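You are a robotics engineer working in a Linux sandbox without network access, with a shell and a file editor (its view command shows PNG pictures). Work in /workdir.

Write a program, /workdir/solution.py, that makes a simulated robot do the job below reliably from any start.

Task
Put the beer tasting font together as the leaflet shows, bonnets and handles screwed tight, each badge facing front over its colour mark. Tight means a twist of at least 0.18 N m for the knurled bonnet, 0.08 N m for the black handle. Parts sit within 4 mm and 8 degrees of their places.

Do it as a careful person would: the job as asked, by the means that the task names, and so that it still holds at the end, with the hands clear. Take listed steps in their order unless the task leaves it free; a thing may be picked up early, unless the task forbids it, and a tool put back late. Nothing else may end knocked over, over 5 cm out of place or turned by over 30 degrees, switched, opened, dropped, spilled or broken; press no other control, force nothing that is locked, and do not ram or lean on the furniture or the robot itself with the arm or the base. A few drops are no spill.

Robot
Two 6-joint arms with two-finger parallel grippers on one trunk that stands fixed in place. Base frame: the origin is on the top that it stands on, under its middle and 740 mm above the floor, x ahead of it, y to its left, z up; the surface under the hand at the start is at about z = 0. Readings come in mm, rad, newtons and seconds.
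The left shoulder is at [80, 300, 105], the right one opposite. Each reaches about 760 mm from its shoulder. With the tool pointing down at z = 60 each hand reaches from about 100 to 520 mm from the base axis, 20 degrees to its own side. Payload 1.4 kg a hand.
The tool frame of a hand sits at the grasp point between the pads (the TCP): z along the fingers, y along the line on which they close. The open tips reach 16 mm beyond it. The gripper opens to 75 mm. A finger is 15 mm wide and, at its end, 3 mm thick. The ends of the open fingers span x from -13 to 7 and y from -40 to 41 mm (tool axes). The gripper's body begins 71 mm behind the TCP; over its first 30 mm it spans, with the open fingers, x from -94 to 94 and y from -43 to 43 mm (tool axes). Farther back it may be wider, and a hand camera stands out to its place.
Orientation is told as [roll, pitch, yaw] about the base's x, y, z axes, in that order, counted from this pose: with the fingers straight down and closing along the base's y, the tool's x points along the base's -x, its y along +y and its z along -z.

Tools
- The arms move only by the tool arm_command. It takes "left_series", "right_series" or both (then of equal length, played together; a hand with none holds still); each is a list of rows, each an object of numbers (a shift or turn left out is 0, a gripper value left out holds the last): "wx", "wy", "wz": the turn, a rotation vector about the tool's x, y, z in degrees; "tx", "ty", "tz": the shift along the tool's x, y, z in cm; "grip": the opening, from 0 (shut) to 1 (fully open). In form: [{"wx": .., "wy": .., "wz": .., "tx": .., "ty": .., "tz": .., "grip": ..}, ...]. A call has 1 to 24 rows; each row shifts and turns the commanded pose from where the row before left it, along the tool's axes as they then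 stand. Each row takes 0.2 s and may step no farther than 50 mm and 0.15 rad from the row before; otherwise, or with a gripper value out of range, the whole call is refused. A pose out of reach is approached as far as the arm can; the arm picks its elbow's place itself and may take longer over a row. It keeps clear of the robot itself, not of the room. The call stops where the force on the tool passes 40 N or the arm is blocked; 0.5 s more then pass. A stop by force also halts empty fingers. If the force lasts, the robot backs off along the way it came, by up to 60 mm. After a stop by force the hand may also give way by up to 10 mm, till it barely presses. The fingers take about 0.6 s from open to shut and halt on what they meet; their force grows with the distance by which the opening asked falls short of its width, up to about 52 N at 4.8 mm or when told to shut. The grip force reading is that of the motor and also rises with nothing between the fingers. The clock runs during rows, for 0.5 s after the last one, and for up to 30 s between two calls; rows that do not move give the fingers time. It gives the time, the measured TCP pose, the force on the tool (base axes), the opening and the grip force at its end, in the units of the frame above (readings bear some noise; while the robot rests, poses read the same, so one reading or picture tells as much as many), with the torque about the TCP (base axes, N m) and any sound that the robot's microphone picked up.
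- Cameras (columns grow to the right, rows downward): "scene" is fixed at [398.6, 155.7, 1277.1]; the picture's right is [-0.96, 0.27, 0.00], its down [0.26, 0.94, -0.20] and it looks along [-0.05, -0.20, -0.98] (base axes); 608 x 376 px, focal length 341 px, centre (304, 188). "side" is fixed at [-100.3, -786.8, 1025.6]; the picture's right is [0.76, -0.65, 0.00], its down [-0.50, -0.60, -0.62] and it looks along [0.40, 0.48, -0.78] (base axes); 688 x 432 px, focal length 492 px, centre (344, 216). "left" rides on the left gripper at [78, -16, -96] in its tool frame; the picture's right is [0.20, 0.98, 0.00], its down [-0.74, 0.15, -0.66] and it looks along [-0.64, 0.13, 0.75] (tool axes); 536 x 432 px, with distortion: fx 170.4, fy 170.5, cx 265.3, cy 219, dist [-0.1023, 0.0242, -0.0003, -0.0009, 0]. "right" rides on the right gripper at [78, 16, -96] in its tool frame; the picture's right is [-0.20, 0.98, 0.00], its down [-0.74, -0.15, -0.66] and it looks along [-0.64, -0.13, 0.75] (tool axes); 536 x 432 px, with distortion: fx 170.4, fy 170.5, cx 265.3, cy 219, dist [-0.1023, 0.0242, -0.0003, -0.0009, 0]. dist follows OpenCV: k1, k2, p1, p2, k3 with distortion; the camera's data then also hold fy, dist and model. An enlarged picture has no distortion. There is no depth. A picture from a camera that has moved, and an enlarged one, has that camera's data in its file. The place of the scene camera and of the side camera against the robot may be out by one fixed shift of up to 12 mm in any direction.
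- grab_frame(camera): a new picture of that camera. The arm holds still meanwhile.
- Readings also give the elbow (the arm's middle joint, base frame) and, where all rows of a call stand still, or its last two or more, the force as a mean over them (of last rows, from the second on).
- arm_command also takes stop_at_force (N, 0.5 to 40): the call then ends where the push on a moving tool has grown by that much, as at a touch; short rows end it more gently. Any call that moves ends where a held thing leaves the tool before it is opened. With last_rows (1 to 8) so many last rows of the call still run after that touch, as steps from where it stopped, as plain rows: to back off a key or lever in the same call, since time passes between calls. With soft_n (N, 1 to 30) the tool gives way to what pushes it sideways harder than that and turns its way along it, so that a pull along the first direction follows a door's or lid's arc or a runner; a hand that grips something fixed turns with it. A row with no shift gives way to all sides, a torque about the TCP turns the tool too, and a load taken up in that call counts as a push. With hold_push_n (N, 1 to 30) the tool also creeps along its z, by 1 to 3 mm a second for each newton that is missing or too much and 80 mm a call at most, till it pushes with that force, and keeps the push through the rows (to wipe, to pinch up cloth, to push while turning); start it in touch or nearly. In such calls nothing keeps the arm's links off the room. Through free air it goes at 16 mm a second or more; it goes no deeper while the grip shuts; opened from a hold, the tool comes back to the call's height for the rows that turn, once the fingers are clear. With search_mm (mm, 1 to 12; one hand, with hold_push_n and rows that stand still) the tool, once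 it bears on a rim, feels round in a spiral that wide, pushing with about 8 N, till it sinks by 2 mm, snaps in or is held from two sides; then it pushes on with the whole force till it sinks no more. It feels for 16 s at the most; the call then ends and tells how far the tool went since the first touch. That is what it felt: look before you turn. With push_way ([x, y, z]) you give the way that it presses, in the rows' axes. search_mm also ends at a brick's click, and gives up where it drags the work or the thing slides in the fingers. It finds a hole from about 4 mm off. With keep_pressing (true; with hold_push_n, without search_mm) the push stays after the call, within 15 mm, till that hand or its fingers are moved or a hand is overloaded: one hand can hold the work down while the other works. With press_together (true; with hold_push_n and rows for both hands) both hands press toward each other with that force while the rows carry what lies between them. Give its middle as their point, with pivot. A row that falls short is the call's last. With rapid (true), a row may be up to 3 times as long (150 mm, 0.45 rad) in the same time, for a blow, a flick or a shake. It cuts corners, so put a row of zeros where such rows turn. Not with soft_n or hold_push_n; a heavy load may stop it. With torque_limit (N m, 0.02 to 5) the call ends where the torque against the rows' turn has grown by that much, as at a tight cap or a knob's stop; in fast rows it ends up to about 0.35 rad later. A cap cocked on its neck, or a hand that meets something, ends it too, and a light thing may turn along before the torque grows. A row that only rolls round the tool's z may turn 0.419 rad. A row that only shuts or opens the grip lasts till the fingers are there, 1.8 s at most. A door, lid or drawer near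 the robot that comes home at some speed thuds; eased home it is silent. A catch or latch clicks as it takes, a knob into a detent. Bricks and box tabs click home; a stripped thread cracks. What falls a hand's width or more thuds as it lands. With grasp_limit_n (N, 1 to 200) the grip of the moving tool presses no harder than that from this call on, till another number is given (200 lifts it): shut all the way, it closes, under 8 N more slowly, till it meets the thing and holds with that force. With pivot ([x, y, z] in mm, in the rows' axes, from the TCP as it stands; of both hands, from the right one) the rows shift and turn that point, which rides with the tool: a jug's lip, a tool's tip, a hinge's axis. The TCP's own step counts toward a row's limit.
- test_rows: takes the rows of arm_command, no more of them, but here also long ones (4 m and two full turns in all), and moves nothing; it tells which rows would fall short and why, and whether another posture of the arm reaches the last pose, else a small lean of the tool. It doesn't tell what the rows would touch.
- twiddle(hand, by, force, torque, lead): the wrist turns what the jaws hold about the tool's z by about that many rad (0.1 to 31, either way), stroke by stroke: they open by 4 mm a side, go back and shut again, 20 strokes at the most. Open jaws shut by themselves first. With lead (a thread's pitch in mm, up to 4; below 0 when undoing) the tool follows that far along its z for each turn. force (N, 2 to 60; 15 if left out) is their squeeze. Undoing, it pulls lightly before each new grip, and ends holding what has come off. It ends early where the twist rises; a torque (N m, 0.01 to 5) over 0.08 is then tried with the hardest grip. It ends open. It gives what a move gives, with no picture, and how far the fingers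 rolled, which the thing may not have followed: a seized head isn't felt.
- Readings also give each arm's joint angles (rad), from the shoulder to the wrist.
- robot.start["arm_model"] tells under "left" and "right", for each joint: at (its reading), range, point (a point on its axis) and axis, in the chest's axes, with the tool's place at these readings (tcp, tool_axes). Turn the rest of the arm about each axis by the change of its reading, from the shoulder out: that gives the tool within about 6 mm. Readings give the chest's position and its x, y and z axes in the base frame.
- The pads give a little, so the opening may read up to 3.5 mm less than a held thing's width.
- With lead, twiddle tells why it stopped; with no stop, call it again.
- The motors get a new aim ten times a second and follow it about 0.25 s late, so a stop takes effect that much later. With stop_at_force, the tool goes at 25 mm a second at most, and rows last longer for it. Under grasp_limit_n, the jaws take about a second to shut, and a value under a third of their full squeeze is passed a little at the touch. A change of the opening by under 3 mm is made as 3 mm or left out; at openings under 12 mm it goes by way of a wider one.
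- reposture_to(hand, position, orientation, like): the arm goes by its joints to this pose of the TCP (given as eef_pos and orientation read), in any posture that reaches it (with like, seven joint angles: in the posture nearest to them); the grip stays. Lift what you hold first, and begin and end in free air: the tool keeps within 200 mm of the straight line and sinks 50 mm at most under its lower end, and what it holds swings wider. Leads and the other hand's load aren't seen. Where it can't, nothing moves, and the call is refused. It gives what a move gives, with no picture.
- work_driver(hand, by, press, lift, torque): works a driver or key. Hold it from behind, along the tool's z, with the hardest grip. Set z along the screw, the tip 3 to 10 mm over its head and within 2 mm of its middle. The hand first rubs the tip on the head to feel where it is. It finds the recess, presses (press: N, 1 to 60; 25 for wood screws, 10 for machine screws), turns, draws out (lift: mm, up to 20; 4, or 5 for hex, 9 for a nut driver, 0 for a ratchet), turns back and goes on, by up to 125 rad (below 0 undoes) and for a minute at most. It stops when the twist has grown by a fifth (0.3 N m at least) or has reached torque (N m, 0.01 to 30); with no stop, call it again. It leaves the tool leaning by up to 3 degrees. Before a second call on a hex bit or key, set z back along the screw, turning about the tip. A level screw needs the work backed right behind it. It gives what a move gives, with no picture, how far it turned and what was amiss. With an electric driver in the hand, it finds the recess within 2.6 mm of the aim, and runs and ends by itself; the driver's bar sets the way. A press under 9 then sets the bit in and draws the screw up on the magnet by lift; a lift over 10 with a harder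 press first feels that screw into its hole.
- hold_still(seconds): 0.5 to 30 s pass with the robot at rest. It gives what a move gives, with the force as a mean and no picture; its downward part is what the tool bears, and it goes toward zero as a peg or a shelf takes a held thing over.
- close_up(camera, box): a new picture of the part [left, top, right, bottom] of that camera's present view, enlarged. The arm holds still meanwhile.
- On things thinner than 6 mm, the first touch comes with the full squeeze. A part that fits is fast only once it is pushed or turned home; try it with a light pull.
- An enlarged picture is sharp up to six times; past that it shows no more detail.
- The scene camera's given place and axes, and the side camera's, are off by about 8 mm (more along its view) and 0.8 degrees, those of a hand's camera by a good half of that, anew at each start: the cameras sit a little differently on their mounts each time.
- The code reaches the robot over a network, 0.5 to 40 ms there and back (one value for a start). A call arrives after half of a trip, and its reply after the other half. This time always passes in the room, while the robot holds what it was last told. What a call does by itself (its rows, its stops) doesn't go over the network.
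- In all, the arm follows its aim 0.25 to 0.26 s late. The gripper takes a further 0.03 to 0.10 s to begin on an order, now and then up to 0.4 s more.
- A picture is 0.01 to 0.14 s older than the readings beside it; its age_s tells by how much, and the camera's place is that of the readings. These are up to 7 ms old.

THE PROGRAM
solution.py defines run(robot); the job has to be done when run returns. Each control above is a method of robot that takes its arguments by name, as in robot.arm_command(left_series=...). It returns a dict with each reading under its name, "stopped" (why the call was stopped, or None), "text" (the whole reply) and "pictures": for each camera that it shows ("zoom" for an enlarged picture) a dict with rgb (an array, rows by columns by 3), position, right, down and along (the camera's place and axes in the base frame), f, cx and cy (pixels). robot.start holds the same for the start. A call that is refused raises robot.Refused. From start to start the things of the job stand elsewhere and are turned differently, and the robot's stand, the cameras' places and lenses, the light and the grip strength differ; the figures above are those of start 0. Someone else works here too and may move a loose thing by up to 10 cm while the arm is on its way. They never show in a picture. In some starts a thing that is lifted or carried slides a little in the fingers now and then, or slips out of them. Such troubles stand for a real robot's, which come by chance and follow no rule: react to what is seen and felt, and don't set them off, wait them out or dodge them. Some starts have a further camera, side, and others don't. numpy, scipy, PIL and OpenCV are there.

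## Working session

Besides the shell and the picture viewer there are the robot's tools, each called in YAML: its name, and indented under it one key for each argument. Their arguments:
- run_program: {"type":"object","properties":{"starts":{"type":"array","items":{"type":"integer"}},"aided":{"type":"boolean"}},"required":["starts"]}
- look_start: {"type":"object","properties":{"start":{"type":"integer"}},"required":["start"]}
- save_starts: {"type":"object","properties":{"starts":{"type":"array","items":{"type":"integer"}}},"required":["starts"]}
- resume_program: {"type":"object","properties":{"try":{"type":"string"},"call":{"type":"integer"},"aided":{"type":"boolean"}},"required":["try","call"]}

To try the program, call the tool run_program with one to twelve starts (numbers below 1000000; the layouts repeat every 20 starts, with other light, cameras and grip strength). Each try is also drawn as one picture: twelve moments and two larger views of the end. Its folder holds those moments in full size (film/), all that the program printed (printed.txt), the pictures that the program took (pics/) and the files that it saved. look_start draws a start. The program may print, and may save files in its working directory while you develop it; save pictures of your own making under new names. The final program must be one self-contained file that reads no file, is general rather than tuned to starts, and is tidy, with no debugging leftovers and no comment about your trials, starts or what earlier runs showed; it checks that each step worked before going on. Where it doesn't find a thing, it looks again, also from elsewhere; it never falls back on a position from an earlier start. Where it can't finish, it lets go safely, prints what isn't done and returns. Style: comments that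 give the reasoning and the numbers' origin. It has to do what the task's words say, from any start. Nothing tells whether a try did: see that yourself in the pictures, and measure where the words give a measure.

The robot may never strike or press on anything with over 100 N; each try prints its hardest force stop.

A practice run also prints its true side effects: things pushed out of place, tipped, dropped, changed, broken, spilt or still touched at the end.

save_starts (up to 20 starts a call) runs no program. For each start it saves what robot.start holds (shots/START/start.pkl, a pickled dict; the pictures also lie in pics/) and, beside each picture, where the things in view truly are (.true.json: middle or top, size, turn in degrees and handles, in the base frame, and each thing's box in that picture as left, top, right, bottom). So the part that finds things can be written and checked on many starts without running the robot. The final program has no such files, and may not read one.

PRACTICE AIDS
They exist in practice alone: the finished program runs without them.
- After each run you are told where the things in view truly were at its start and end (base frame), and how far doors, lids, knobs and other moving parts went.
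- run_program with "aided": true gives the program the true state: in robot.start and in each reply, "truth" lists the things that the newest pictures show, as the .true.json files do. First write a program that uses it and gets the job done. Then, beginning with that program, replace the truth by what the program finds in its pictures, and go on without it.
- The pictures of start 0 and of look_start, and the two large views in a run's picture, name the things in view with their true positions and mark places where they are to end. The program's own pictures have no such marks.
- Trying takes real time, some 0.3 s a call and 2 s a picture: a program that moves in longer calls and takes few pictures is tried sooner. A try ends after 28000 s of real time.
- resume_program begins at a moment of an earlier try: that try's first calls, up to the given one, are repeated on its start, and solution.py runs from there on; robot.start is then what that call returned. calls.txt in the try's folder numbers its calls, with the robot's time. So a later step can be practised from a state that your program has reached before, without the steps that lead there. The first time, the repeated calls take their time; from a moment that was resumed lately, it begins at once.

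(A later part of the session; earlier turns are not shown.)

```bash
cd /workdir; for s in 6 13; do echo "=== $s"; grep -E "TROUBLE|BUMP|found |carry |confirm |force on" runs/046_start$s/log.txt | sed -E 's/ +/ /g; s/\[ /[/g; s/TROUBLE //; s/ \[[-0-9. ]*\] ([0-9.]+)$/ c\1/; s/([0-9])\.[0-9]{2}([] ])/\1\2/g' | cut -c1-95 | tr '\n' ';' | cut -c1-4200; echo; done
```

```text
=== 6
[86] found handle [301 -304 20] [-0 0 0];[88] BUMP the right hand has bumped into something [1.7, -1.4, 30.2] [198 -519 29];[88] carry pin right final 0 c0;[130] confirm pin [-0 0 -0 0 -0 0. ];[130] carry bonnet right final 0 c0;[148] DROP bonnet [297 107.6 157];[148] slipped;[148] slipped;[157] found bonnet [318 116 35.3 ] [-0 0.9 -0];[157] carry bonnet left final 0 c0.5;[163] the bonnet is not where it was;[167] found bonnet [280 54 30] [0 0 -0];[167] carry bonnet right [164 -25 15.6 ] 0 c1;[175] the bonnet is not where it was;[186] found bonnet [317 -4 27] [0.9 -0 0];[186] no arm can bring the bonnet to its place;[199] found bonnet [383 73 35] [-0 0 0];[199] no arm can bring the bonnet to its place;[199] FAILED no arm can bring the bonnet to its place;[231] handle StopIteration();[265] carry red badge right final 0 c0;[284] DROP red badge [285. -320 161.5 ];[284] slipped;[284] slipped;[446] the red badge is nowhere to be seen;[603] the red badge is nowhere to be seen;[603] carry yellow badge right final 0 c0;[621] DROP yellow badge [307 -313 150];[621] slipped;[621] slipped;[625] found yellow badge [278 -318 16] [-0 -0 -0];[625] carry yellow badge right [316 -385 10] 0 c1;[629] the yellow badge is not where it was;[658] found yellow badge [323 -80 24] [-0 0 -0];[658] no arm can bring the yellow badge to its place;[661] found yellow badge [322 -80 23] [-0 0 -0];[661] no arm can bring the yellow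 badge to its place;[661] carry blue badge right final 0 c0;[679] DROP blue badge [379 -299 169];[679] slipped;[679] slipped;[683] found blue badge [353 -185 15. ] [0 0. -0];[683] no arm can bring the blue badge to its place;[686] found blue badge [354 -186 15] [0 0. -0];[686] no arm can bring the blue badge to its place; carry = next_carry(bench, goal);

=== 13
[86] found handle [378 -223 8] [0 -0 -0];[90] BUMP the right hand has bumped into something [-0.7, -0.5, 17.0] [189 -150.1 16.4 ];[90] carry pin right final 0 c0;[133] confirm pin [0 -0 -0 0 0 0. ];[133] carry bonnet right final 0 c0;[153] DROP bonnet [239 152 157];[153] slipped;[153] slipped;[163] found bonnet [309 104 29] [0 0 -0];[163] carry bonnet left final 0 c0.5;[166] the bonnet is not where it was;[171] found bonnet [303 107.1 26] [-0 -0.8 0.6 ];[171] carry bonnet left final 0 c0.5;[174] the bonnet is not where it was;[180] found bonnet [317 103 25] [-0 -0 0];[180] carry bonnet left final 0 c0.5;[183] the bonnet is not where it was;[187] found bonnet [307 178 24] [0 0 -0];[187] carry bonnet left final 0 c0.5;[190] the bonnet is not where it was;[198] found bonnet [258 97 19] [-0 -0 0];[198] carry bonnet left final 0 c0;[201] the bonnet is not where it was;[278] found bonnet [317 100 16] [-0 -0 0];[278] carry bonnet left [192. -80. 15.6] 0 c0.5;[281] the bonnet is not where it was;[285] found bonnet [300 105 33] [-0 -0.8 0];[285] carry bonnet left final 0 c0;[288] the bonnet is not where it was;[293] found bonnet [308 104.3 31] [0 0 -0];[293] carry bonnet right [194 -85 15.6 ] 0 c1;[302] the bonnet is not where it was;[314] found bonnet [312 102 19] [-0 -0 0];[314] carry bonnet left final 0.3 c0.5;[317] the bonnet is not where it was;[321] found bonnet [304 162 36] [-0 -0 0];[321] no arm can bring the bonnet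 to its place;[329] found bonnet [319 99 16] [0 0 -0];[329] carry bonnet left final 0 c0.5;[332] the bonnet is not where it was;[332] FAILED the bonnet is not in its place: the bonnet is not where it was;[374] handle StopIteration();[409] carry red badge right final 0 c0;[426] DROP red badge [325 -331 162];[426] slipped;[426] slipped;[457] found red badge [365 -329 17] [-0.9 -0 0];[457] carry red badge right [303 -323 10] 0 c1;[460] the red badge is not where it was;[492] found red badge [349 -330 17] [0 -0 0];[492] carry red badge right [303.2 -324 10] 0 c1;[495] the red badge is not where it was;[534] found red badge [350 -332 16] [0 -0 0];[534] no arm can bring the red badge to its place;[568] found red badge [370 -343 16] [-0 0 -0.4 ];[568] no arm can bring the red badge to its place;[568] carry yellow badge right final 0 c0;[585] DROP yellow badge [365 -280 123];[585] slipped;[585] slipped;[591] found yellow badge [398 -282 12] [1. -0 -0];[591] carry yellow badge right [143 -106 3.5 ] 0 c1;[625] confirm yellow badge [-0 0 2 0 0 0];[625] carry yellow badge right [362 -330 9] 0 c1;[660] the yellow badge cannot be brought over its place;[677] the yellow badge cannot be brought over its place;[694] the yellow badge cannot be brought over its place;[710] the yellow badge does not go in;[713] found yellow badge [173.1 -77 4] [0 0 -0];[713] carry yellow badge right [362 -330 9] 0 c1;[746] the yellow badge cannot be brought over its place;[763] the yellow badge cannot be brought over its place;[780] the yellow badge cannot be brought over its place;[798] the yellow badge does not go in;[801] found yellow badge [173 -77 4] [0 0.7 -0];[801] carry yellow badge right [362 -330 9] 0 c1;[836] the yellow badge cannot be brought over its place;[853] the yellow badge cannot be brought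 over its place;[870] the yellow badge cannot be brought over its place;[889] the yellow badge does not go in;[892] found yellow badge [173 -77 4] [0 0 -0];[892] carry yellow badge right [362 -330 9] 0 c1;[926] the yellow badge cannot be brought over its place;[943] the yellow badge cannot be brought over its place;[960] the yellow badge cannot be brought over its place;[982] the yellow badge does not go in;[985] found yellow badge [173 -77 5] [0 0 -0];[985] carry yellow badge right [362 -330 9] 0 c1;[1019] the yellow badge cannot be brought over its place;[1036] the yellow badge cannot be brought over its place;[1053] the yellow badge cannot be brought over its place;[1072] the yellow badge does not go in;[1075] found yellow badge [173 -78 4] [0 0 -0];[1075] carry yellow badge right [362 -330 9] 0 c1;[1108] the yellow badge cannot be brought over its place;[1125] the yellow badge cannot be brought over its place;[1142] the yellow badge cannot b
```

```bash
cd /workdir; cat mk; wc -l src/*; cat dev/harness.py; ls dev | head -100
```

```text
#!/bin/sh
cd /workdir; cat src/*.py dev/harness.py "$@" > solution.py; python -m py_compile solution.py
   185 src/a_geom.py
   457 src/b_vision.py
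    88 src/c_models.py
   143 src/d_hand.py
   360 src/e_arm.py
   140 src/f_bench.py
   167 src/g_find.py
   269 src/g_hunt.py
   142 src/h_plan.py
   278 src/i_skills.py
   336 src/j_job.py
  2565 total


# ---------------------------------------------------------------- practice harness (not in the final program)
import pickle, time, traceback, os
np.set_printoptions(precision=2, suppress=True, linewidth=200)
class Spy:
    def __init__(s, robot, n=0):
        s._r, s.n, s.log, s.start, s.Refused, s.truth = robot, n, [], robot.start, robot.Refused, robot.start.get('truth')
    def __getattr__(s, k):
        f = getattr(s._r, k)
        def call(**kw):
            s.n += 1
            r = f(**kw)
            if r.get('truth'): s.truth = r['truth']
            s.log.append((s.n, k, kw, {a: b for a, b in r.items() if a != 'pictures'}))
            if k == 'arm_command' and r['stopped']: LOG('stopped', r['stopped'])
            return r
        return call
class Pk(pickle.Pickler):
    def persistent_id(s, o):
        if isinstance(o, Spy): return 'robot'
        if isinstance(o, type) and globals().get(o.__name__) is o and o.__module__ == Bench.__module__: return o.__name__
class Upk(pickle.Unpickler):
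    def persistent_load(s, k): return SPY if k == 'robot' else globals()[k]
def checkpoint(b):
    r = b.readings; b.readings = {k: v for k, v in r.items() if k != 'pictures'}
    with open(f'ck{SPY.n}.pkl', 'wb') as f: Pk(f).dump(b)
    LOG('checkpoint', SPY.n)
def restore(path):
    SPY.n = int(path.split('ck')[-1].split('.')[0])
    BENCHES.append(Upk(open('/workdir/runs/' + path, 'rb')).load()); b = BENCHES[-1]
    for n, C in b.cameras.items():
        if isinstance(C, np.ndarray): b.cameras[n] = b.earlier[n][0]
    b.boards = [t for t in b.things if t.name in STORED]
    for p in b.parts: p.solids = part_model(p.kind, p.colour).solids
    return b
def LOG(*a):
    with open('log.txt', 'a') as f: print(f'[{SPY.n}]', *a, file=f)
def draw(p, items, blockers=(), px=5):
    im = np.ascontiguousarray(p.rgb).copy()
    for solids, T in items:
        E = seen_edges(p, solids, T, blockers, px)
        for (u, v), e in zip(p.pixels(apply(inv(p.C) @ T, E[:, :3])), E):
            cv2.circle(im, (int(u * 16), int(v * 16)), 12, (0, 255, 0) if np.any(e[9:12]) else (255, 0, 255), -1, cv2.LINE_AA, 4)
    return im
NOTES = [0]
def note(self, camera, thing, pictures, fit):
    NOTES[0] += 1
    LOG('fit', NOTES[0], camera, thing.name, f'{min(fit.score,fit.all_round):.2f} {fit.hits:.0f} x', fit.x[:3], fit.x[3:] / DEG, 'sd', np.sqrt(np.diag(fit.cov))[:3])
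    os.makedirs('fits', exist_ok=True)
    bl = self.blockers(thing)
    ims = [draw(p, [(thing.solids, fit.T)], bl) for p in pictures]
    h = max(i.shape[0] for i in ims)
    im = np.hstack([np.pad(i[::-1, ::-1] if camera in SIDE else i, ((0, h - len(i)), (0, 0), (0, 0))) for i in ims])
    cv2.imwrite(f'fits/{NOTES[0]:03d}_{SPY.n}_{camera}_{thing.name.replace(" ", "")}.jpg', im[..., ::-1], [1, 92])
    if KEEP:
        ps = []
        for p in pictures:
            q = Picture.__new__(Picture); q.__dict__ = {**p.__dict__, 'cache': {}, 'C': p.C.copy()}; ps.append(q)
        with open(f'fits/{NOTES[0]:03d}.pkl', 'wb') as f: Pk(f).dump(dict(pictures=ps, thing=thing, T=fit.T, x=fit.x, blockers=bl))
KEEP = True
Bench.note = note
def truth(*names):
    SPY.grab_frame(camera='scene')
    for t in SPY.truth or ():
        if any(n in t['name'] for n in names): LOG('  truth', t['name'], t['centre'], 'yaw', t.get('yaw'), 'tilt', t.get('tilt'), t.get('foot_top_z'))
BENCHES = []
_init = Bench.__init__
def init(self, robot): BENCHES.append(self); _init(self, robot)
Bench.__init__ = init
real_run = globals().get('run')
def run(robot):
    global SPY
    SPY = Spy(robot)
    try: (globals().get('experiment') or real_run)(SPY)
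    except Exception: LOG(traceback.format_exc()); print(traceback.format_exc().splitlines()[-1])
    finally: BENCHES and checkpoint(BENCHES[-1]); pickle.dump(SPY.log, open('calls.pkl', 'wb'))
Box.axes = (0, 1, 2)
ba.py
ba4.pkl
base.py
coll.py
cropf.py
e1.py
e10.py
e11.py
e12.py
e13.py
e14.py
e15.py
e16.py
e17.py
e18.py
e19.py
e2.py
e20.py
e21.py
e22.py
e3.py
e4.py
e5.py
e6.py
e7.py
e8.py
e9.py
ed.py
eng.py
fit.py
fix1.pkl
font1.pkl
font2.pkl
font3.pkl
fontm.py
good045.py
harness.py
lay.py
m0.pkl
mounts.pkl
off.py
p1.py
p10.py
p11.py
p12.py
p13.py
p14.py
p15.py
p16.py
p17.py
p18.py
p19.py
p2.py
p20.py
p21.py
p22.py
p23.py
p24.py
p25.py
p26.py
p27.py
p28.py
p29.py
p3.py
p30.py
p31.py
p4.py
p5.py
p6.py
p7.py
p8.py
p9.py
pm.py
pre.py
pre2.py
raw.pkl
rep.py
t1.py
t10.py
t11.py
t12.py
t13.py
t14.py
t15.py
t16.py
t17.py
t18.py
t19.py
t2.py
t20.py
t21.py
t22.py
t23.py
t3.py
t30.py
t4.py
t5.py
t6.py
t7.py
t8.py
```

```bash
cd /workdir; cat src/a_geom.py src/b_vision.py src/c_models.py
```

```text
import functools
import itertools
import math

import cv2
import numpy as np
from scipy.spatial import ConvexHull
from scipy.spatial.transform import Rotation

DEG = math.pi / 180
X, Y, Z = np.eye(3)


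class Failed(Exception):
    """A step could not be done; the message says which."""


class Lost(Failed):
    """Things are not where they were believed to be, so the part has to be looked for."""


class Stuck(Failed):
    """There is no way on, if things lie as they are believed to."""


# ======================================================================== geometry
# Poses are 4 x 4 matrices in mm. A twist is a shift followed by a rotation vector.

def pose(R=np.eye(3), p=(0, 0, 0)):
    T = np.eye(4)
    T[:3, :3], T[:3, 3] = R, p
    return T


def shift(x=0., y=0., z=0.):
    return pose(p=(x, y, z))


def rotation(vector):
    return cv2.Rodrigues(np.asarray(vector, float))[0]


def turn(axis, angle):
    return pose(rotation(np.asarray(axis) * angle))


def rotvec(R):
    sine = np.array([R[2, 1] - R[1, 2], R[0, 2] - R[2, 0], R[1, 0] - R[0, 1]]) / 2
    size, cosine = np.linalg.norm(sine), (R[0, 0] + R[1, 1] + R[2, 2] - 1) / 2
    if size < 1e-6:
        return sine if cosine > 0 else cv2.Rodrigues(np.array(R[:3, :3]))[0].ravel()
    return sine * math.atan2(size, cosine) / size


def twist(x):
    return pose(rotation(x[3:]), x[:3])


def untwist(T):
    return np.r_[T[:3, 3], rotvec(T)]


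def inv(T):
    return pose(T[:3, :3].T, -T[:3, :3].T @ T[:3, 3])


def apply(T, points):
    return np.asarray(points, float) @ T[:3, :3].T + T[:3, 3]


def adjoint(T):
    """Carries a small twist from the frame T into the frame that T is given in."""
    A = np.kron(np.eye(2), T[:3, :3])
    A[:3, 3:] = np.cross(T[:3, 3], T[:3, :3].T).T
    return A


def unit(v):
    v = np.asarray(v, float)
    return v / np.maximum(np.linalg.norm(v, axis=-1, keepdims=True), 1e-12)


def across(u):
    a = unit(np.cross(u, Y if abs(u[1]) < .9 else X))
    return a, np.cross(u, a)


def flat(x, y, yaw=0., z=0.):
    return shift(x, y, z) @ turn(Z, yaw)


def yaw_of(T):
    return math.atan2(T[1, 0], T[0, 0])


def lean_of(T):
    return math.acos(np.clip(T[2, 2], -1, 1))


def between(A, B, share):
    return pose(A[:3, :3] @ rotation(share * rotvec(inv(A) @ B)),
                A[:3, 3] + share * (B[:3, 3] - A[:3, 3]))


def apart(A, B):
    """Distance and angle between two poses."""
    return np.linalg.norm(A[:3, 3] - B[:3, 3]), np.linalg.norm(rotvec(inv(A) @ B))


def spread(*sigmas):
    return np.diag(np.square(np.hstack(sigmas)))


def lattice(*axes):
    """All combinations of steps; an axis is (reach, step), or 0 to stay put."""
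    steps = [np.arange(-round(a[0] / a[1]), round(a[0] / a[1]) + 1) * a[1] if a else [0.]
             for a in axes]
    return np.stack(np.meshgrid(*steps, indexing='ij'), -1).reshape(-1, len(axes)).astype(float)


# ======================================================================== kinematics
# Link lengths and joint ranges are those of robot.start["arm_model"], in a chain that
# points straight up at zero: yaw, three pitch joints, a sideways joint and the roll.

SIDE = {'left': 1, 'right': -1}
FINGERS_DOWN = pose(np.diag([-1., 1., -1.]))
JOINT_AXES = np.array([Z, Y, Y, Y, X, Z])
LINKS = np.array([[20, 0, 0], [0, 0, 264], [-60, 0, 245], [0, 0, 74], [0, 0, 0], [44, 0, 166.3]])
# The elbow's lower bound keeps the arm 0.25 rad short of stretched, where it is unsteady.
JOINT_RANGE = np.array([[-2.5, 2.5], [-1.536, 2.059], [.49, 3.054],
                        [-1.536, 1.536], [-1.536, 1.536], [-2.059, 2.059]])

JOINT_LEVERS = np.array([480, 480, 380, 240, 170, 100])     # mm that the hand moves per rad


def arm_base(hand):
    return np.array([60., 300. * SIDE[hand], 105.])


def pointing(position, heading=0., tilt=0.):
    """Tool pose with the fingers swung up from straight down by tilt, toward heading."""
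    return flat(*position[:2], heading, position[2]) @ turn(Y, -tilt) @ FINGERS_DOWN


def chain(hand, q):
    """A point on each joint's axis, the axes, and the tool's pose."""
    R, p, points, axes = np.eye(3), arm_base(hand), [], []
    for angle, axis, link in zip(q, JOINT_AXES, LINKS):
        points.append(p)
        axes.append(R @ axis)
        R = R @ rotation(axis * angle)
        p = p + R @ link
    return np.array(points), np.array(axes), pose(R, p)


def solve_joints(hand, T):
    """Elbow-up joint angles for a tool pose; out of reach, the elbow comes out straight."""
    R = T[:3, :3]
    wrist = T[:3, 3] - R @ LINKS[5] - arm_base(hand)
    q0 = math.atan2(wrist[1], wrist[0])
    R = rotation(-q0 * Z) @ R
    q4 = -math.asin(min(max(R[1, 2], -1), 1))
    pitch = math.atan2(R[0, 2], R[2, 2]) % (2 * math.pi)
    rest = rotation(-q4 * X) @ rotation(-pitch * Y) @ R
    out = math.hypot(wrist[0], wrist[1]) - LINKS[0, 0] - LINKS[3, 2] * math.sin(pitch)
    up = wrist[2] - LINKS[3, 2] * math.cos(pitch)
    upper, fore = LINKS[1, 2], math.hypot(LINKS[2, 0], LINKS[2, 2])
    bend = math.acos(min(max((out ** 2 + up ** 2 - upper ** 2 - fore ** 2) / (2 * upper * fore), -1), 1))
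    q1 = math.atan2(out, up) - math.atan2(fore * math.sin(bend), upper + fore * math.cos(bend))
    q2 = bend + math.atan2(-LINKS[2, 0], LINKS[2, 2])
    return np.array([q0, q1, q2, pitch - q1 - q2, q4, math.atan2(rest[1, 0], rest[0, 0])])


def joint_room(q):
    """How far (rad) the joint nearest to an end of its range is from it."""
    return min((q - JOINT_RANGE[:, 0]).min(), (JOINT_RANGE[:, 1] - q).min())


def gravity_torques(points, axes, T):
    """Rough load on each joint (N m), from masses guessed by the links' sizes."""
    centres = np.array([(points[1] + points[2]) / 2, (points[2] + points[3]) / 2, points[4],
                        points[4] + 35 * axes[5], apply(T, [-40, 0, -90])])
    weights = np.triu(np.ones((6, 5)), -1) * [1.2, .9, .45, .4, .65] * 9.81e-3
    arms = centres[None] - points[:, None]
    return (weights * (arms[..., 0] * axes[:, None, 1] - arms[..., 1] * axes[:, None, 0])).sum(1)


# ======================================================================== solids
# Things are modelled by a few solids. Each can list the edges that it shows to an eye, tell
# which sight lines it blocks, and give its distance from points. Its "look" weighs red, green
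# and blue so that the sum rises from the background to the solid; ANY takes any contrast.

ANY, DARK, WHITE, WARM = (0., 0., 0.), (-1 / 3,) * 3, (0., 0., 1.), (1., 0., -1.)
FLAT_END, NO_END = 'flat', None


def samples(length, gap):
    count = int(np.clip(length / gap, 1, 120))
    return (np.arange(count) + .5) / count


class Solid:
    """edges() yields points, tangent, outward direction and the number of faces seen there:
    one on an outline, two on a crease. A weight of 0 marks a solid that is not looked for."""

    def __init__(self, look=ANY, weight=1.):
        self.look, self.weight = look, weight

    def hides(self, eye, sights):
        return np.zeros(len(sights), bool)

    def distance(self, points):
        return np.full(len(points), np.inf)

    def measures(self, picture, T, blockers):
        """What it tells other than by edges: offsets (mm), and how they go with a twist."""
        return ()


class Hull(Solid):
    """The convex hull of some corners, grown by a margin. It only blocks the view."""

    def __init__(self, corners, margin=0.):
        super().__init__(weight=0)
        planes = np.unique(ConvexHull(corners).equations.round(5), axis=0)
        self.normals, self.offsets = planes[:, :3], planes[:, 3] - margin

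    def hides(self, eye, sights):
        rate = sights @ self.normals.T
        t = -(self.normals @ eye + self.offsets) / np.where(rate == 0, 1e-9, rate)
        return np.where(rate < 0, t, 0).max(1) < np.where(rate >= 0, t, 1).min(1).clip(max=1)

    def distance(self, points):
        return (points @ self.normals.T + self.offsets).max(1)


class Box(Solid):
    """With face (an outward normal), only the rim of that face is looked for; and only the
    edges that run along the given axes."""

    def __init__(self, corner, opposite, look=ANY, weight=1., face=None, axes=(0, 1, 2)):
        super().__init__(look, weight)
        self.lo, self.hi = np.minimum(corner, opposite) * 1., np.maximum(corner, opposite) * 1.
        self.face, self.axes = face, axes

    def edges(self, eye, gap):
        for a, sb, sc in itertools.product(self.axes, (-1, 1), (-1, 1)):
            along, n1, n2 = np.eye(3)[[a, a - 1, a - 2]] * [[1], [sb], [sc]]
            if self.face is not None and (n1 + n2) @ self.face < .5:
                continue
            start, length = np.where(n1 + n2 > 0, self.hi, self.lo), (self.hi - self.lo)[a]
            points = start + np.outer(samples(length, gap(start + along * length / 2)) * length, along)
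            if self.face is None:
                yield points, along, n1 + n2, int((eye - start) @ n1 > 0) + int((eye - start) @ n2 > 0)
            else:
                yield points, along, n1 + n2 - self.face, int((eye - start) @ self.face > 0)

    def hides(self, eye, sights):
        sights = np.where(sights == 0, 1e-9, sights)
        a, b = (self.lo - eye) / sights, (self.hi - eye) / sights
        return np.minimum(a, b).max(1).clip(min=0) < np.maximum(a, b).min(1).clip(max=1)

    def distance(self, points):
        d = np.maximum(self.lo - points, points - self.hi)
        return np.linalg.norm(np.maximum(d, 0), axis=1) + np.minimum(d.max(1), 0)


class Rod(Solid):
    """A cylinder or cone from a to b. An end is FLAT_END, NO_END (its rim is not looked for)
    or, on a rounded shape, the slope (radius per length) of the cone that carries on."""

    def __init__(self, a, b, r0, r1=None, look=ANY, weight=1., ends=(FLAT_END, FLAT_END), sides=True):
        super().__init__(look, weight)
        self.a, self.b = np.array(a, float), np.array(b, float)
        self.length, self.axis = np.linalg.norm(self.b - self.a), unit(self.b - self.a)
        self.r0, self.r1, self.ends, self.sides = r0, r0 if r1 is None else r1, ends, sides
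        self.slope, self.plane = (self.r1 - r0) / self.length, np.array(across(self.axis))

    def edges(self, eye, gap):
        u = self.axis
        for end, centre, r, way in zip(self.ends, (self.a, self.b), (self.r0, self.r1), (-1, 1)):
            if end is not NO_END:
                radial, tangent = circle(self.plane, r, gap(centre))
                points = centre + r * radial
                this = unit(radial - self.slope * u)
                beyond = way * u if end == FLAT_END else unit(radial - end * u)
                faces = (((eye - points) * this).sum(1) > 0) * 1 + (((eye - points) * beyond).sum(1) > 0)
                yield points, tangent, this + beyond, faces if end == FLAT_END else faces % 2
        height = (eye - self.a) @ u
        out = eye - self.a - height * u
        cosine = (self.r0 + self.slope * height) / max(np.linalg.norm(out), 1e-6)
        if self.sides and abs(cosine) < 1:
            for way in (-1, 1):
                radial = cosine * unit(out) + way * math.sqrt(1 - cosine ** 2) * (unit(out) @ self.plane[0] * self.plane[1] - unit(out) @ self.plane[1] * self.plane[0])
                along, t = u + self.slope * radial, samples(self.length, gap((self.a + self.b) / 2))
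                yield self.a + self.r0 * radial + np.outer(t * self.length, along), unit(along), radial, 1

    def hides(self, eye, sights):
        height, rise = (eye - self.a) @ self.axis, sights @ self.axis
        out, drift = self.plane @ (eye - self.a), sights @ self.plane.T
        ends = np.array([[-height], [self.length - height]]) / np.where(rise == 0, 1e-9, rise)
        t0, t1 = ends.min(0).clip(min=0), ends.max(0).clip(max=1)
        r = self.r0 + self.slope * height - .3
        a = (drift ** 2).sum(1) - (self.slope * rise) ** 2
        b, c = drift @ out - r * self.slope * rise, out @ out - r * r
        t = np.array([t0, t1, np.clip(-b / np.where(a == 0, 1e-9, a), t0, t1)])
        return (t0 < t1) & (((a * t + 2 * b) * t + c).min(0) < 0)

    def distance(self, points):
        height = (points - self.a) @ self.axis
        out = (np.linalg.norm((points - self.a) @ self.plane.T, axis=1)
               - self.r0 - self.slope * np.clip(height, 0, self.length))
        height = np.maximum(-height, height - self.length)
        return np.hypot(np.maximum(out, 0), np.maximum(height, 0)) + np.minimum(np.maximum(out, height), 0)


class Ball(Solid):
    def __init__(self, centre, r, look=ANY, weight=1.):
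        super().__init__(look, weight)
        self.centre, self.r = np.array(centre, float), r

    def edges(self, eye, gap):
        u, cosine = unit(eye - self.centre), min(self.r / np.linalg.norm(eye - self.centre), .99)
        radial, tangent = circle(np.array(across(u)), self.r, gap(self.centre))
        yield self.centre + self.r * (cosine * u + math.sqrt(1 - cosine ** 2) * radial), tangent, radial, 1

    def hides(self, eye, sights):
        t = np.clip(sights @ (self.centre - eye) / (sights ** 2).sum(1), 0, 1)
        return np.linalg.norm(eye + t[:, None] * sights - self.centre, axis=1) < self.r - .3

    def distance(self, points):
        return np.linalg.norm(points - self.centre, axis=1) - self.r


class Ring(Solid):
    """The rim of a round patch or hole on a face with this normal."""

    def __init__(self, centre, normal, r, look=ANY, weight=1.):
        super().__init__(look, weight)
        self.centre, self.normal, self.r = np.array(centre, float), normal, r

    def edges(self, eye, gap):
        radial, tangent = circle(np.array(across(self.normal)), self.r, gap(self.centre))
        yield self.centre + self.r * radial, tangent, radial, int((eye - self.centre) @ self.normal > 0)


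class Line(Solid):
    def __init__(self, a, b, outward, look=ANY, weight=1.):
        super().__init__(look, weight)
        self.a, self.b, self.outward = np.array(a, float), np.array(b, float), np.array(outward, float)

    def edges(self, eye, gap):
        t = samples(np.linalg.norm(self.b - self.a), gap((self.a + self.b) / 2))
        yield self.a + np.outer(t, self.b - self.a), unit(self.b - self.a), self.outward, 1


class Slots(Solid):
    """Slots along x, from -reach to reach, in a face at height z. Where their stripes stop
    tells the lengthwise position, which chrome's many glinting edges leave in doubt."""

    def __init__(self, reach, z, pitch, count):
        super().__init__(weight=0)
        self.reach, self.z, self.ys = reach, z, np.arange(0, count * pitch, .5) - count * pitch / 2
        self.wave = np.hanning(len(self.ys)) * np.exp(2j * math.pi * self.ys / pitch) * 4 / len(self.ys)

    def measures(self, picture, T, blockers):
        xs, eye = self.reach + np.arange(-32, 32, .5), picture.C[:3, 3]
        for end in (-1, 1):
            points = apply(T, np.stack(np.broadcast_arrays(end * xs, self.ys[:, None], self.z), -1))
            local, sights = apply(inv(picture.C), points), (points[::22, 22:-22:6] - eye).reshape(-1, 3)
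< truncated lines 371-483 >
... = solid.look
            e[:, WEIGHT] = solid.weight * np.array([0, 1, .5])[e[:, WEIGHT].astype(int)]
            tables.append(e)
    e = np.concatenate(tables)
    e = e[(e[:, WEIGHT] > 0) & picture.shows(apply(to_camera, e[:, POINT]))]
    # Sight lines stop 0.6 mm short, or a face that merely ends at an edge would hide it.
    sights = e[:, POINT] - eye - .6 * unit(e[:, POINT] - eye)
    hidden = np.zeros(len(e), bool)
    for k, solid in enumerate(solids):
        hidden |= solid.hides(eye, sights) & (e[:, SOLID] != k)
    for thing in blockers:
        hidden |= thing.hides(picture.C[:3, 3], sights @ T[:3, :3].T)
    return e[~hidden]


def edge_pixels(picture, e, to_camera):
    """Pixel, inward normal and tangent of each edge point."""
    uv, ahead, outside = (picture.pixels(apply(to_camera, e[:, POINT] + .2 * step))
                          for step in (0, e[:, TANGENT], e[:, OUTWARD]))
    tangent = unit(ahead - uv)
    normal = tangent[:, ::-1] * [-1, 1]
    return uv, normal * np.where((normal * (outside - uv)).sum(1) > 0, -1, 1)[:, None], tangent


def edge_rates(picture, e, to_camera, uv, normal):
    """Pixels that each edge point moves along its normal, per unit of a twist of the model."""
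    moved = picture.pixels(apply(to_camera, e[:, None, POINT] + .01 * np.eye(3)))
    rate = ((moved - uv[:, None]) * normal[:, None]).sum(2) / .01
    return np.hstack([rate, np.cross(e[:, POINT], rate)])


def edge_candidates(picture, uv, normal, tangent, look, reach):
    """Offset along the normal and relative contrast of the three best edges near each point."""
    step, image = max(.5, reach / 16), picture.blurred(round(max(.7, reach / 8), 1))
    d = np.arange(-reach - 2 * step, reach + 2.5 * step, step)
    line = uv[:, None] + d[:, None] * normal[:, None]
    profile = sum(cv2.remap(image, (line + side * max(step, 1) * tangent[:, None]).astype(np.float32), None,
                            cv2.INTER_LINEAR, borderMode=cv2.BORDER_REPLICATE) for side in (-1.3, 0, 1.3)) / 3
    slope = (profile[:, 2:] - profile[:, :-2]) / (2 * step)
    strength = np.where(look.any(1)[:, None], (slope * look[:, None]).sum(2), np.linalg.norm(slope, axis=2) / 1.7)
    a, b, c = strength[:, :-2], strength[:, 1:-1], strength[:, 2:]
    contrast = np.where((b >= a) & (b > c), b / (profile[:, 2:-2].mean(2) + 30), 0)
    offset = d[2:-2] + step * .5 * (a - c) / np.minimum(a - 2 * b + c, -1e-6)
    best = np.argsort(-contrast, 1)[:, :3]
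    return np.take_along_axis(offset, best, 1), np.take_along_axis(contrast, best, 1)


class Fit:
    """Moves a model from the pose T by the twist x that lays its edges on the pictures'.

    views pairs each picture with the model's solids, and prior is the covariance of x. reaches
    are the shrinking distances (mrad of view) within which edges are sought. hits counts the
    edge points found and score is their share. all_round is that share with all sides of the
    outline counting alike, so that two parallel lines do not pass for a pin. merit ranks fits:
    an edge point that is missing counts half as much against one as a hit counts for it."""

    def __init__(self, views, T, prior, reaches, blockers=(), start=None):
        self.x = np.zeros(6) if start is None else np.array(start, float)
        self.T, self.cov = T @ twist(self.x), prior
        stiffness = np.linalg.inv(prior)
        for k, reach in enumerate(reaches):
            if k in (0, len(reaches) // 2):
                edges = [(p, seen_edges(p, solids, self.T, blockers)) for p, solids in views]
            found = [self._search(p, e, reach) for p, e in edges if len(e) > 2]
            if not found:
                self.score = self.all_round = self.hits = self.merit = 0.
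                return
            self._step(*map(np.concatenate, zip(*found)), stiffness)
            self.T = T @ twist(self.x)

    def _search(self, picture, e, reach):
        to_camera, reach = inv(picture.C) @ self.T, max(1.5, reach * picture.f / 1000)
        uv, normal, tangent = edge_pixels(picture, e, to_camera)
        side = np.round(np.arctan2(*normal.T) * 4 / math.pi).astype(int) % 8
        return (edge_rates(picture, e, to_camera, uv, normal), e[:, WEIGHT], np.full(len(e), reach), side,
                *edge_candidates(picture, uv, normal, tangent, e[:, LOOK], reach))

    def _step(self, J, weight, reach, side, offsets, contrasts, stiffness):
        """Robust least squares, in which each point takes its likeliest candidate anew.
        A contrast of 0.008 is the cameras' grain; from 0.05 on an edge is plain."""
        d, rows = np.zeros(6), np.arange(len(J))
        for width in np.outer((.6, .6, .3, .3, .3, .3), reach):
            errors = offsets - (J @ d)[:, None]
            pick = (np.minimum(contrasts, .12) * np.exp(-.5 * (errors / width[:, None]) ** 2)).argmax(1)
            error, contrast = errors[rows, pick], contrasts[rows, pick] - .008
            w = weight * np.clip(contrast / .04, 0, 1) / (4 * width * (1 + (error / width) ** 2)) ** 2
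            self.cov = np.linalg.inv(J.T @ (J * w[:, None]) + stiffness)
            d = self.cov @ (J.T @ (offsets[rows, pick] * w) - stiffness @ self.x)
        self.x = untwist(twist(self.x) @ twist(d))
        found = np.clip(contrast / .02, 0, 1) * np.exp(-.5 * (error / np.maximum(.7, reach / 3)) ** 2)
        self.hits = weight @ found
        self.score, self.merit = self.hits / weight.sum(), self.hits - weight.sum() / 3
        evened = weight / (np.bincount(side, weight)[side] + .03 * weight.sum())
        self.all_round = evened @ found / evened.sum()

    def heed(self, measures):
        """Takes in further measures, each good to 1.3 mm."""
        d = np.zeros(6)
        for offset, rate in measures:
            gain = self.cov @ rate / (rate @ self.cov @ rate + 1.3 ** 2)
            d, self.cov = d + gain * (offset - rate @ d), self.cov - np.outer(gain, rate @ self.cov)
        self.x, self.T = untwist(twist(self.x) @ twist(d)), self.T @ twist(d)


def search(views, T, prior, blockers=(), budget=3000, keep=3):
    """The best Fit, begun from those of many trial poses whose edges match best.

    The trials fill the prior out to 2.7 sigma, most densely where the pictures change most, and
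    3 mm at least, by which the play in a joint can shift the view. A narrow picture joins the
    trials only if no wider one from its camera is there."""
    root, seen = np.linalg.cholesky(prior + spread([1.2] * 3, [0] * 3)), []
    for picture, solids in views:
        if not any(p.C is picture.C and p.f < picture.f for p, _ in views):
            e = seen_edges(picture, solids, T, blockers)
            e = e[np.linspace(0, len(e) - 1, min(len(e), 200)).astype(int)]
            if len(e) > 4:
                uv, normal, _ = edge_pixels(picture, e, inv(picture.C) @ T)
                seen.append((picture, e, normal, edge_rates(picture, e, inv(picture.C) @ T, uv, normal)))
    if not seen:
        return Fit(views, T, prior, (FINE_REACH,), blockers)
    rates = np.concatenate([rate * 1000 / picture.f for picture, _, _, rate in seen]) @ root
    squares, ways = np.linalg.eigh(rates.T @ rates / len(rates))
    motion, step = np.sqrt(squares.clip(min=1e-9)), max(3., 1500 / max(p.f for p, *_ in seen))
    while np.prod(2 * np.floor(2.7 * motion / step) + 1) > 2 * budget:
        step *= 1.1
    trials = lattice(*[(math.floor(2.7 * m / step), 1) for m in motion])
    trials = trials[np.linalg.norm(trials * step / motion, axis=1) < 2.9]
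    twists = (trials * step / motion) @ (root @ ways).T
    scores = sum(edge_scores(*view[:3], T, twists, step) for view in seen)
    reaches = np.geomspace(2.5 * step, FINE_REACH, 6)
    fits = [Fit(views, T, prior, reaches, blockers)] if keep > 2 else []
    while len(fits) < keep and np.isfinite(scores.max()):
        fits.append(Fit(views, T, prior, reaches, blockers, twists[scores.argmax()]))
        scores[np.abs(trials - trials[scores.argmax()]).max(1) < 2] = -np.inf
    best = max(fits, key=lambda fit: fit.merit - .5 * fit.x @ np.linalg.solve(prior, fit.x))
    best.heed([m for p, solids in views for solid in solids for m in solid.measures(p, best.T, blockers)])
    return best


def slid(views, fit, blockers, least):
    """Long edges fit nearly as well when they are shifted along x, so shifts of up to 10 cm are
    tried. Returns the one that is clearly better than the fit and scores least, or 0."""
    prior = spread(4, .7, .7, .003, .003, .003)
    fits = [Fit(views, fit.T @ shift(x), prior, (16, 8, FINE_REACH), blockers) for x in range(-100, 101, 8)]
    best = max(fits, key=lambda other: other.merit)
    return (inv(fit.T) @ best.T)[0, 3] if best.score > max(least, fit.score - .05) and best.merit > 1.15 * fit.merit + 6 else 0.


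def edge_scores(picture, e, normal, T, twists, step):
    """For each twist, the contrast across the edge points, in a picture blurred to the step."""
    gradients = picture.gradients(round(max(1., .7 * step * picture.f / 1000), 1))
    scores = []
    for some in np.array_split(twists, len(twists) // 1000 + 1):
        moved = e[:, POINT] @ Rotation.from_rotvec(some[:, 3:]).as_matrix().transpose(0, 2, 1) + some[:, None, :3]
        uv = picture.pixels(apply(inv(picture.C) @ T, moved)).round().astype(int)
        inside = uv.clip(0, picture.size - 1)
        slope = np.einsum('hnij,ni->hnj', gradients[inside[..., 1], inside[..., 0]], normal)
        strength = np.where(e[:, LOOK].any(1), (slope * e[:, LOOK]).sum(2), .5 * np.abs(slope.mean(2)))
        scores.append((strength.clip(-.03, .1) * (inside == uv).all(2)) @ e[:, WEIGHT])
    return np.concatenate(scores)


# ======================================================================== the things
# Sizes come from fitting these solids to hand-camera pictures from many sides.
# The font's origin is on the table under its column; x points from the taps to the column.

TAP_X, TAP_PITCH, TAP_TOP, SOCKET_TOP = -89.9, 95., 197.7, 214.7
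PLATE_TOP, FENCE_X, TRAY_X, BOARD_TOP = 8.2, -81.2, -109.2, 10.
BRIGHT = (1 / 3,) * 3
COLOURS = {'yellow': (0., 1., -1.), 'blue': (-1., 0., 1.), 'red': (1., -1., 0.)}


def font_model():
    solids = [Box((-194.4, -149, 0), (52.9, 149, PLATE_TOP), weight=.5),
              Box((FENCE_X, -141.8, PLATE_TOP), (-75.9, 141.8, 17.3), DARK),
              upright(0, 0, 22, 169.9, 27.2, look=WARM, ends=(NO_END, NO_END)),
              upright(0, 0, PLATE_TOP, 13.2, 43.4, look=WARM, weight=.5, sides=False),
              Rod((0, -132, 169.9), (0, 132, 169.9), 26.4, look=WARM)]
    solids += [Box((-132.5, s * 136.75, PLATE_TOP), (FENCE_X, s * 141.8, 17.3), DARK) for s in (-1, 1)]
    for y in (TAP_PITCH, 0, -TAP_PITCH):
        solids += [Box((-7.45, y - 14.45, 192), (7.45, y + 14.45, SOCKET_TOP), DARK),
                   Box((-7.75, y - 12.15, 200.6), (-7.45, y + 12.15, 212.1), BRIGHT, face=-X),
                   upright(TAP_X, y, 184, TAP_TOP, 11.05, ends=(NO_END, FLAT_END)),
                   upright(TAP_X, y, 154, 184, 13.5, ends=(NO_END, NO_END)),
                   Rod((TAP_X, y, 166.2), (-33, y, 166.2), 7.9, weight=.5, ends=(NO_END, NO_END)),
                   Rod((-33, y, 166.2), (-15, y, 166.2), 15, weight=0),
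                   upright(-111.5, y, 112, 141, 6, weight=.5, ends=(FLAT_END, NO_END)),
                   Rod((-111.5, y, 141), (-100, y, 160.7), 6, weight=.3, ends=(NO_END, NO_END))]
    return Thing('font', solids, (-70, 0, 100), 230)


def parts_board_model():
    solids = [Box((-109.2, -64.2, 0), (109.2, 64.2, BOARD_TOP), WARM), Box((-100, -60, BOARD_TOP), (100, -30, 21.2))]
    solids += [upright(x, 0, BOARD_TOP, 18, 7.2, look=DARK, weight=.3, ends=(NO_END, NO_END)) for x in (-75, 0, 75)]
    return Thing('parts board', solids, (0, 0, 10), 130, np.eye(4))


def handle_board_model():
    solids = [Box((-109.4, -64.4, 0), (109.4, 64.4, BOARD_TOP), WARM)]
    solids += [Box((x - 7.55, -42.35, BOARD_TOP), (x + 7.55, -13.65, 25.8)) for x in (-75, 0, 75)]
    return Thing('handle board', solids, (0, 0, 10), 130, np.eye(4))


def leaflet_model(width):
    """A card, 297 mm high, that leans back by 30 degrees on a stand. It faces -x."""
    corners = np.array([(0, 1, 0), (0, -1, 0), (148, -1, 257), (148, 1, 257)]) * [1, width / 2, 1]
    rim = [Line(a, b, (a + b) / 2 - corners.mean(0), BRIGHT) for a, b in zip(corners, np.roll(corners, 1, 0))]
    return Thing('leaflet', rim + [Hull(np.vstack([corners, corners[:2] + 200 * X]), -1)], (90, 0, 110), 290)


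def part_model(kind, colour=None):
    """A part's origin is the middle of its foot. A badge faces -x; tray and grid lie along x."""
    if kind == 'pin':
        # Chrome mirrors its surroundings along the outline, so the rims count for more.
        foot = dict(ends=(FLAT_END, NO_END))
        solids = [upright(0, 0, 0, 14, 3, **foot), Ball((0, 0, 19.7), 6.8, weight=.7),
                  upright(0, 0, 25.4, 50, 3.9, weight=.7, **foot), upright(0, 0, 50, 64.3, 3.95, **foot),
                  upright(0, 0, 64.3, 66, 3.95, 2.9, weight=2.)]
    elif kind == 'washer':
        # White, but in the hand's shade it is darker than what lies behind it.
        solids = [upright(0, 0, 0, 5, 10.45), Ring((0, 0, 5), Z, 4.8, weight=.5)]
    elif kind == 'bonnet':
        solids = [upright(0, 0, 0, 15.9, 15.6), Ring((0, 0, 15.9), Z, 4.8, DARK), Ring((0, 0, 0), -Z, 11.5)]
    elif kind == 'handle':
        solids = [upright(0, 0, 0, 15.7, 9.2, look=WARM)]
        solids += turned([(15.7, 9.2), (64.5, 13.25), (71, 12.05), (74.3, 5)], look=DARK)
    elif kind == 'badge':
        ink = {'yellow': DARK, None: ANY}.get(colour, BRIGHT)
        solids = [Rod((-.2, 0, 47), (4, 0, 47), 29, look=DARK, ends=(NO_END, FLAT_END)),
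                  Rod((-3.6, 0, 47), (-.2, 0, 47), 28.8, look=COLOURS.get(colour, ANY)),
                  Ring((-3.6, 0, 47), -X, 25.3, ink), Box((-3.5, -11, 0), (3.5, 11, 20), DARK, .5)]
    elif kind == 'tray':
        solids = [Box((-134.5, -27.7, 0), (134.5, 27.7, 21.5), DARK)]
    else:
        solids = [Box((-134.8, -27.8, 6.2), (134.8, 27.8, 13.8), axes=(0,)), Slots(123, 13.8, 8.9, 5),
                  Box((-123, -20.3, 13.8), (123, 20.3, 13.81), DARK, face=Z, axes=(0,))]
    height, radius = {'pin': (66, 35), 'washer': (5, 12), 'bonnet': (16, 19), 'handle': (75, 40),
                      'badge': (76, 42), 'tray': (22, 140), 'grid': (14, 140)}[kind]
    part = Thing(f'{colour} {kind}' if colour else kind, solids, (0, 0, height / 2), radius)
    part.kind, part.colour, part.height = kind, colour, height
    return part


# Where the parts belong on their boards: kind, y and z. They come in threes, 75 mm apart in x.
STORED = {'parts board': (('pin', -45, BOARD_TOP), ('washer', 0, 18), ('bonnet', 44.5, BOARD_TOP)),
          'handle board': (('handle', 45, BOARD_TOP), ('badge', -28, BOARD_TOP))}
STORED_DOUBT = spread(1.5, 1.5, .5, .01, .01, .01)
FOUND_DOUBT = spread(5, 4, .3, .002, .002, .015)       # of a thing that a fixed camera has found
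```

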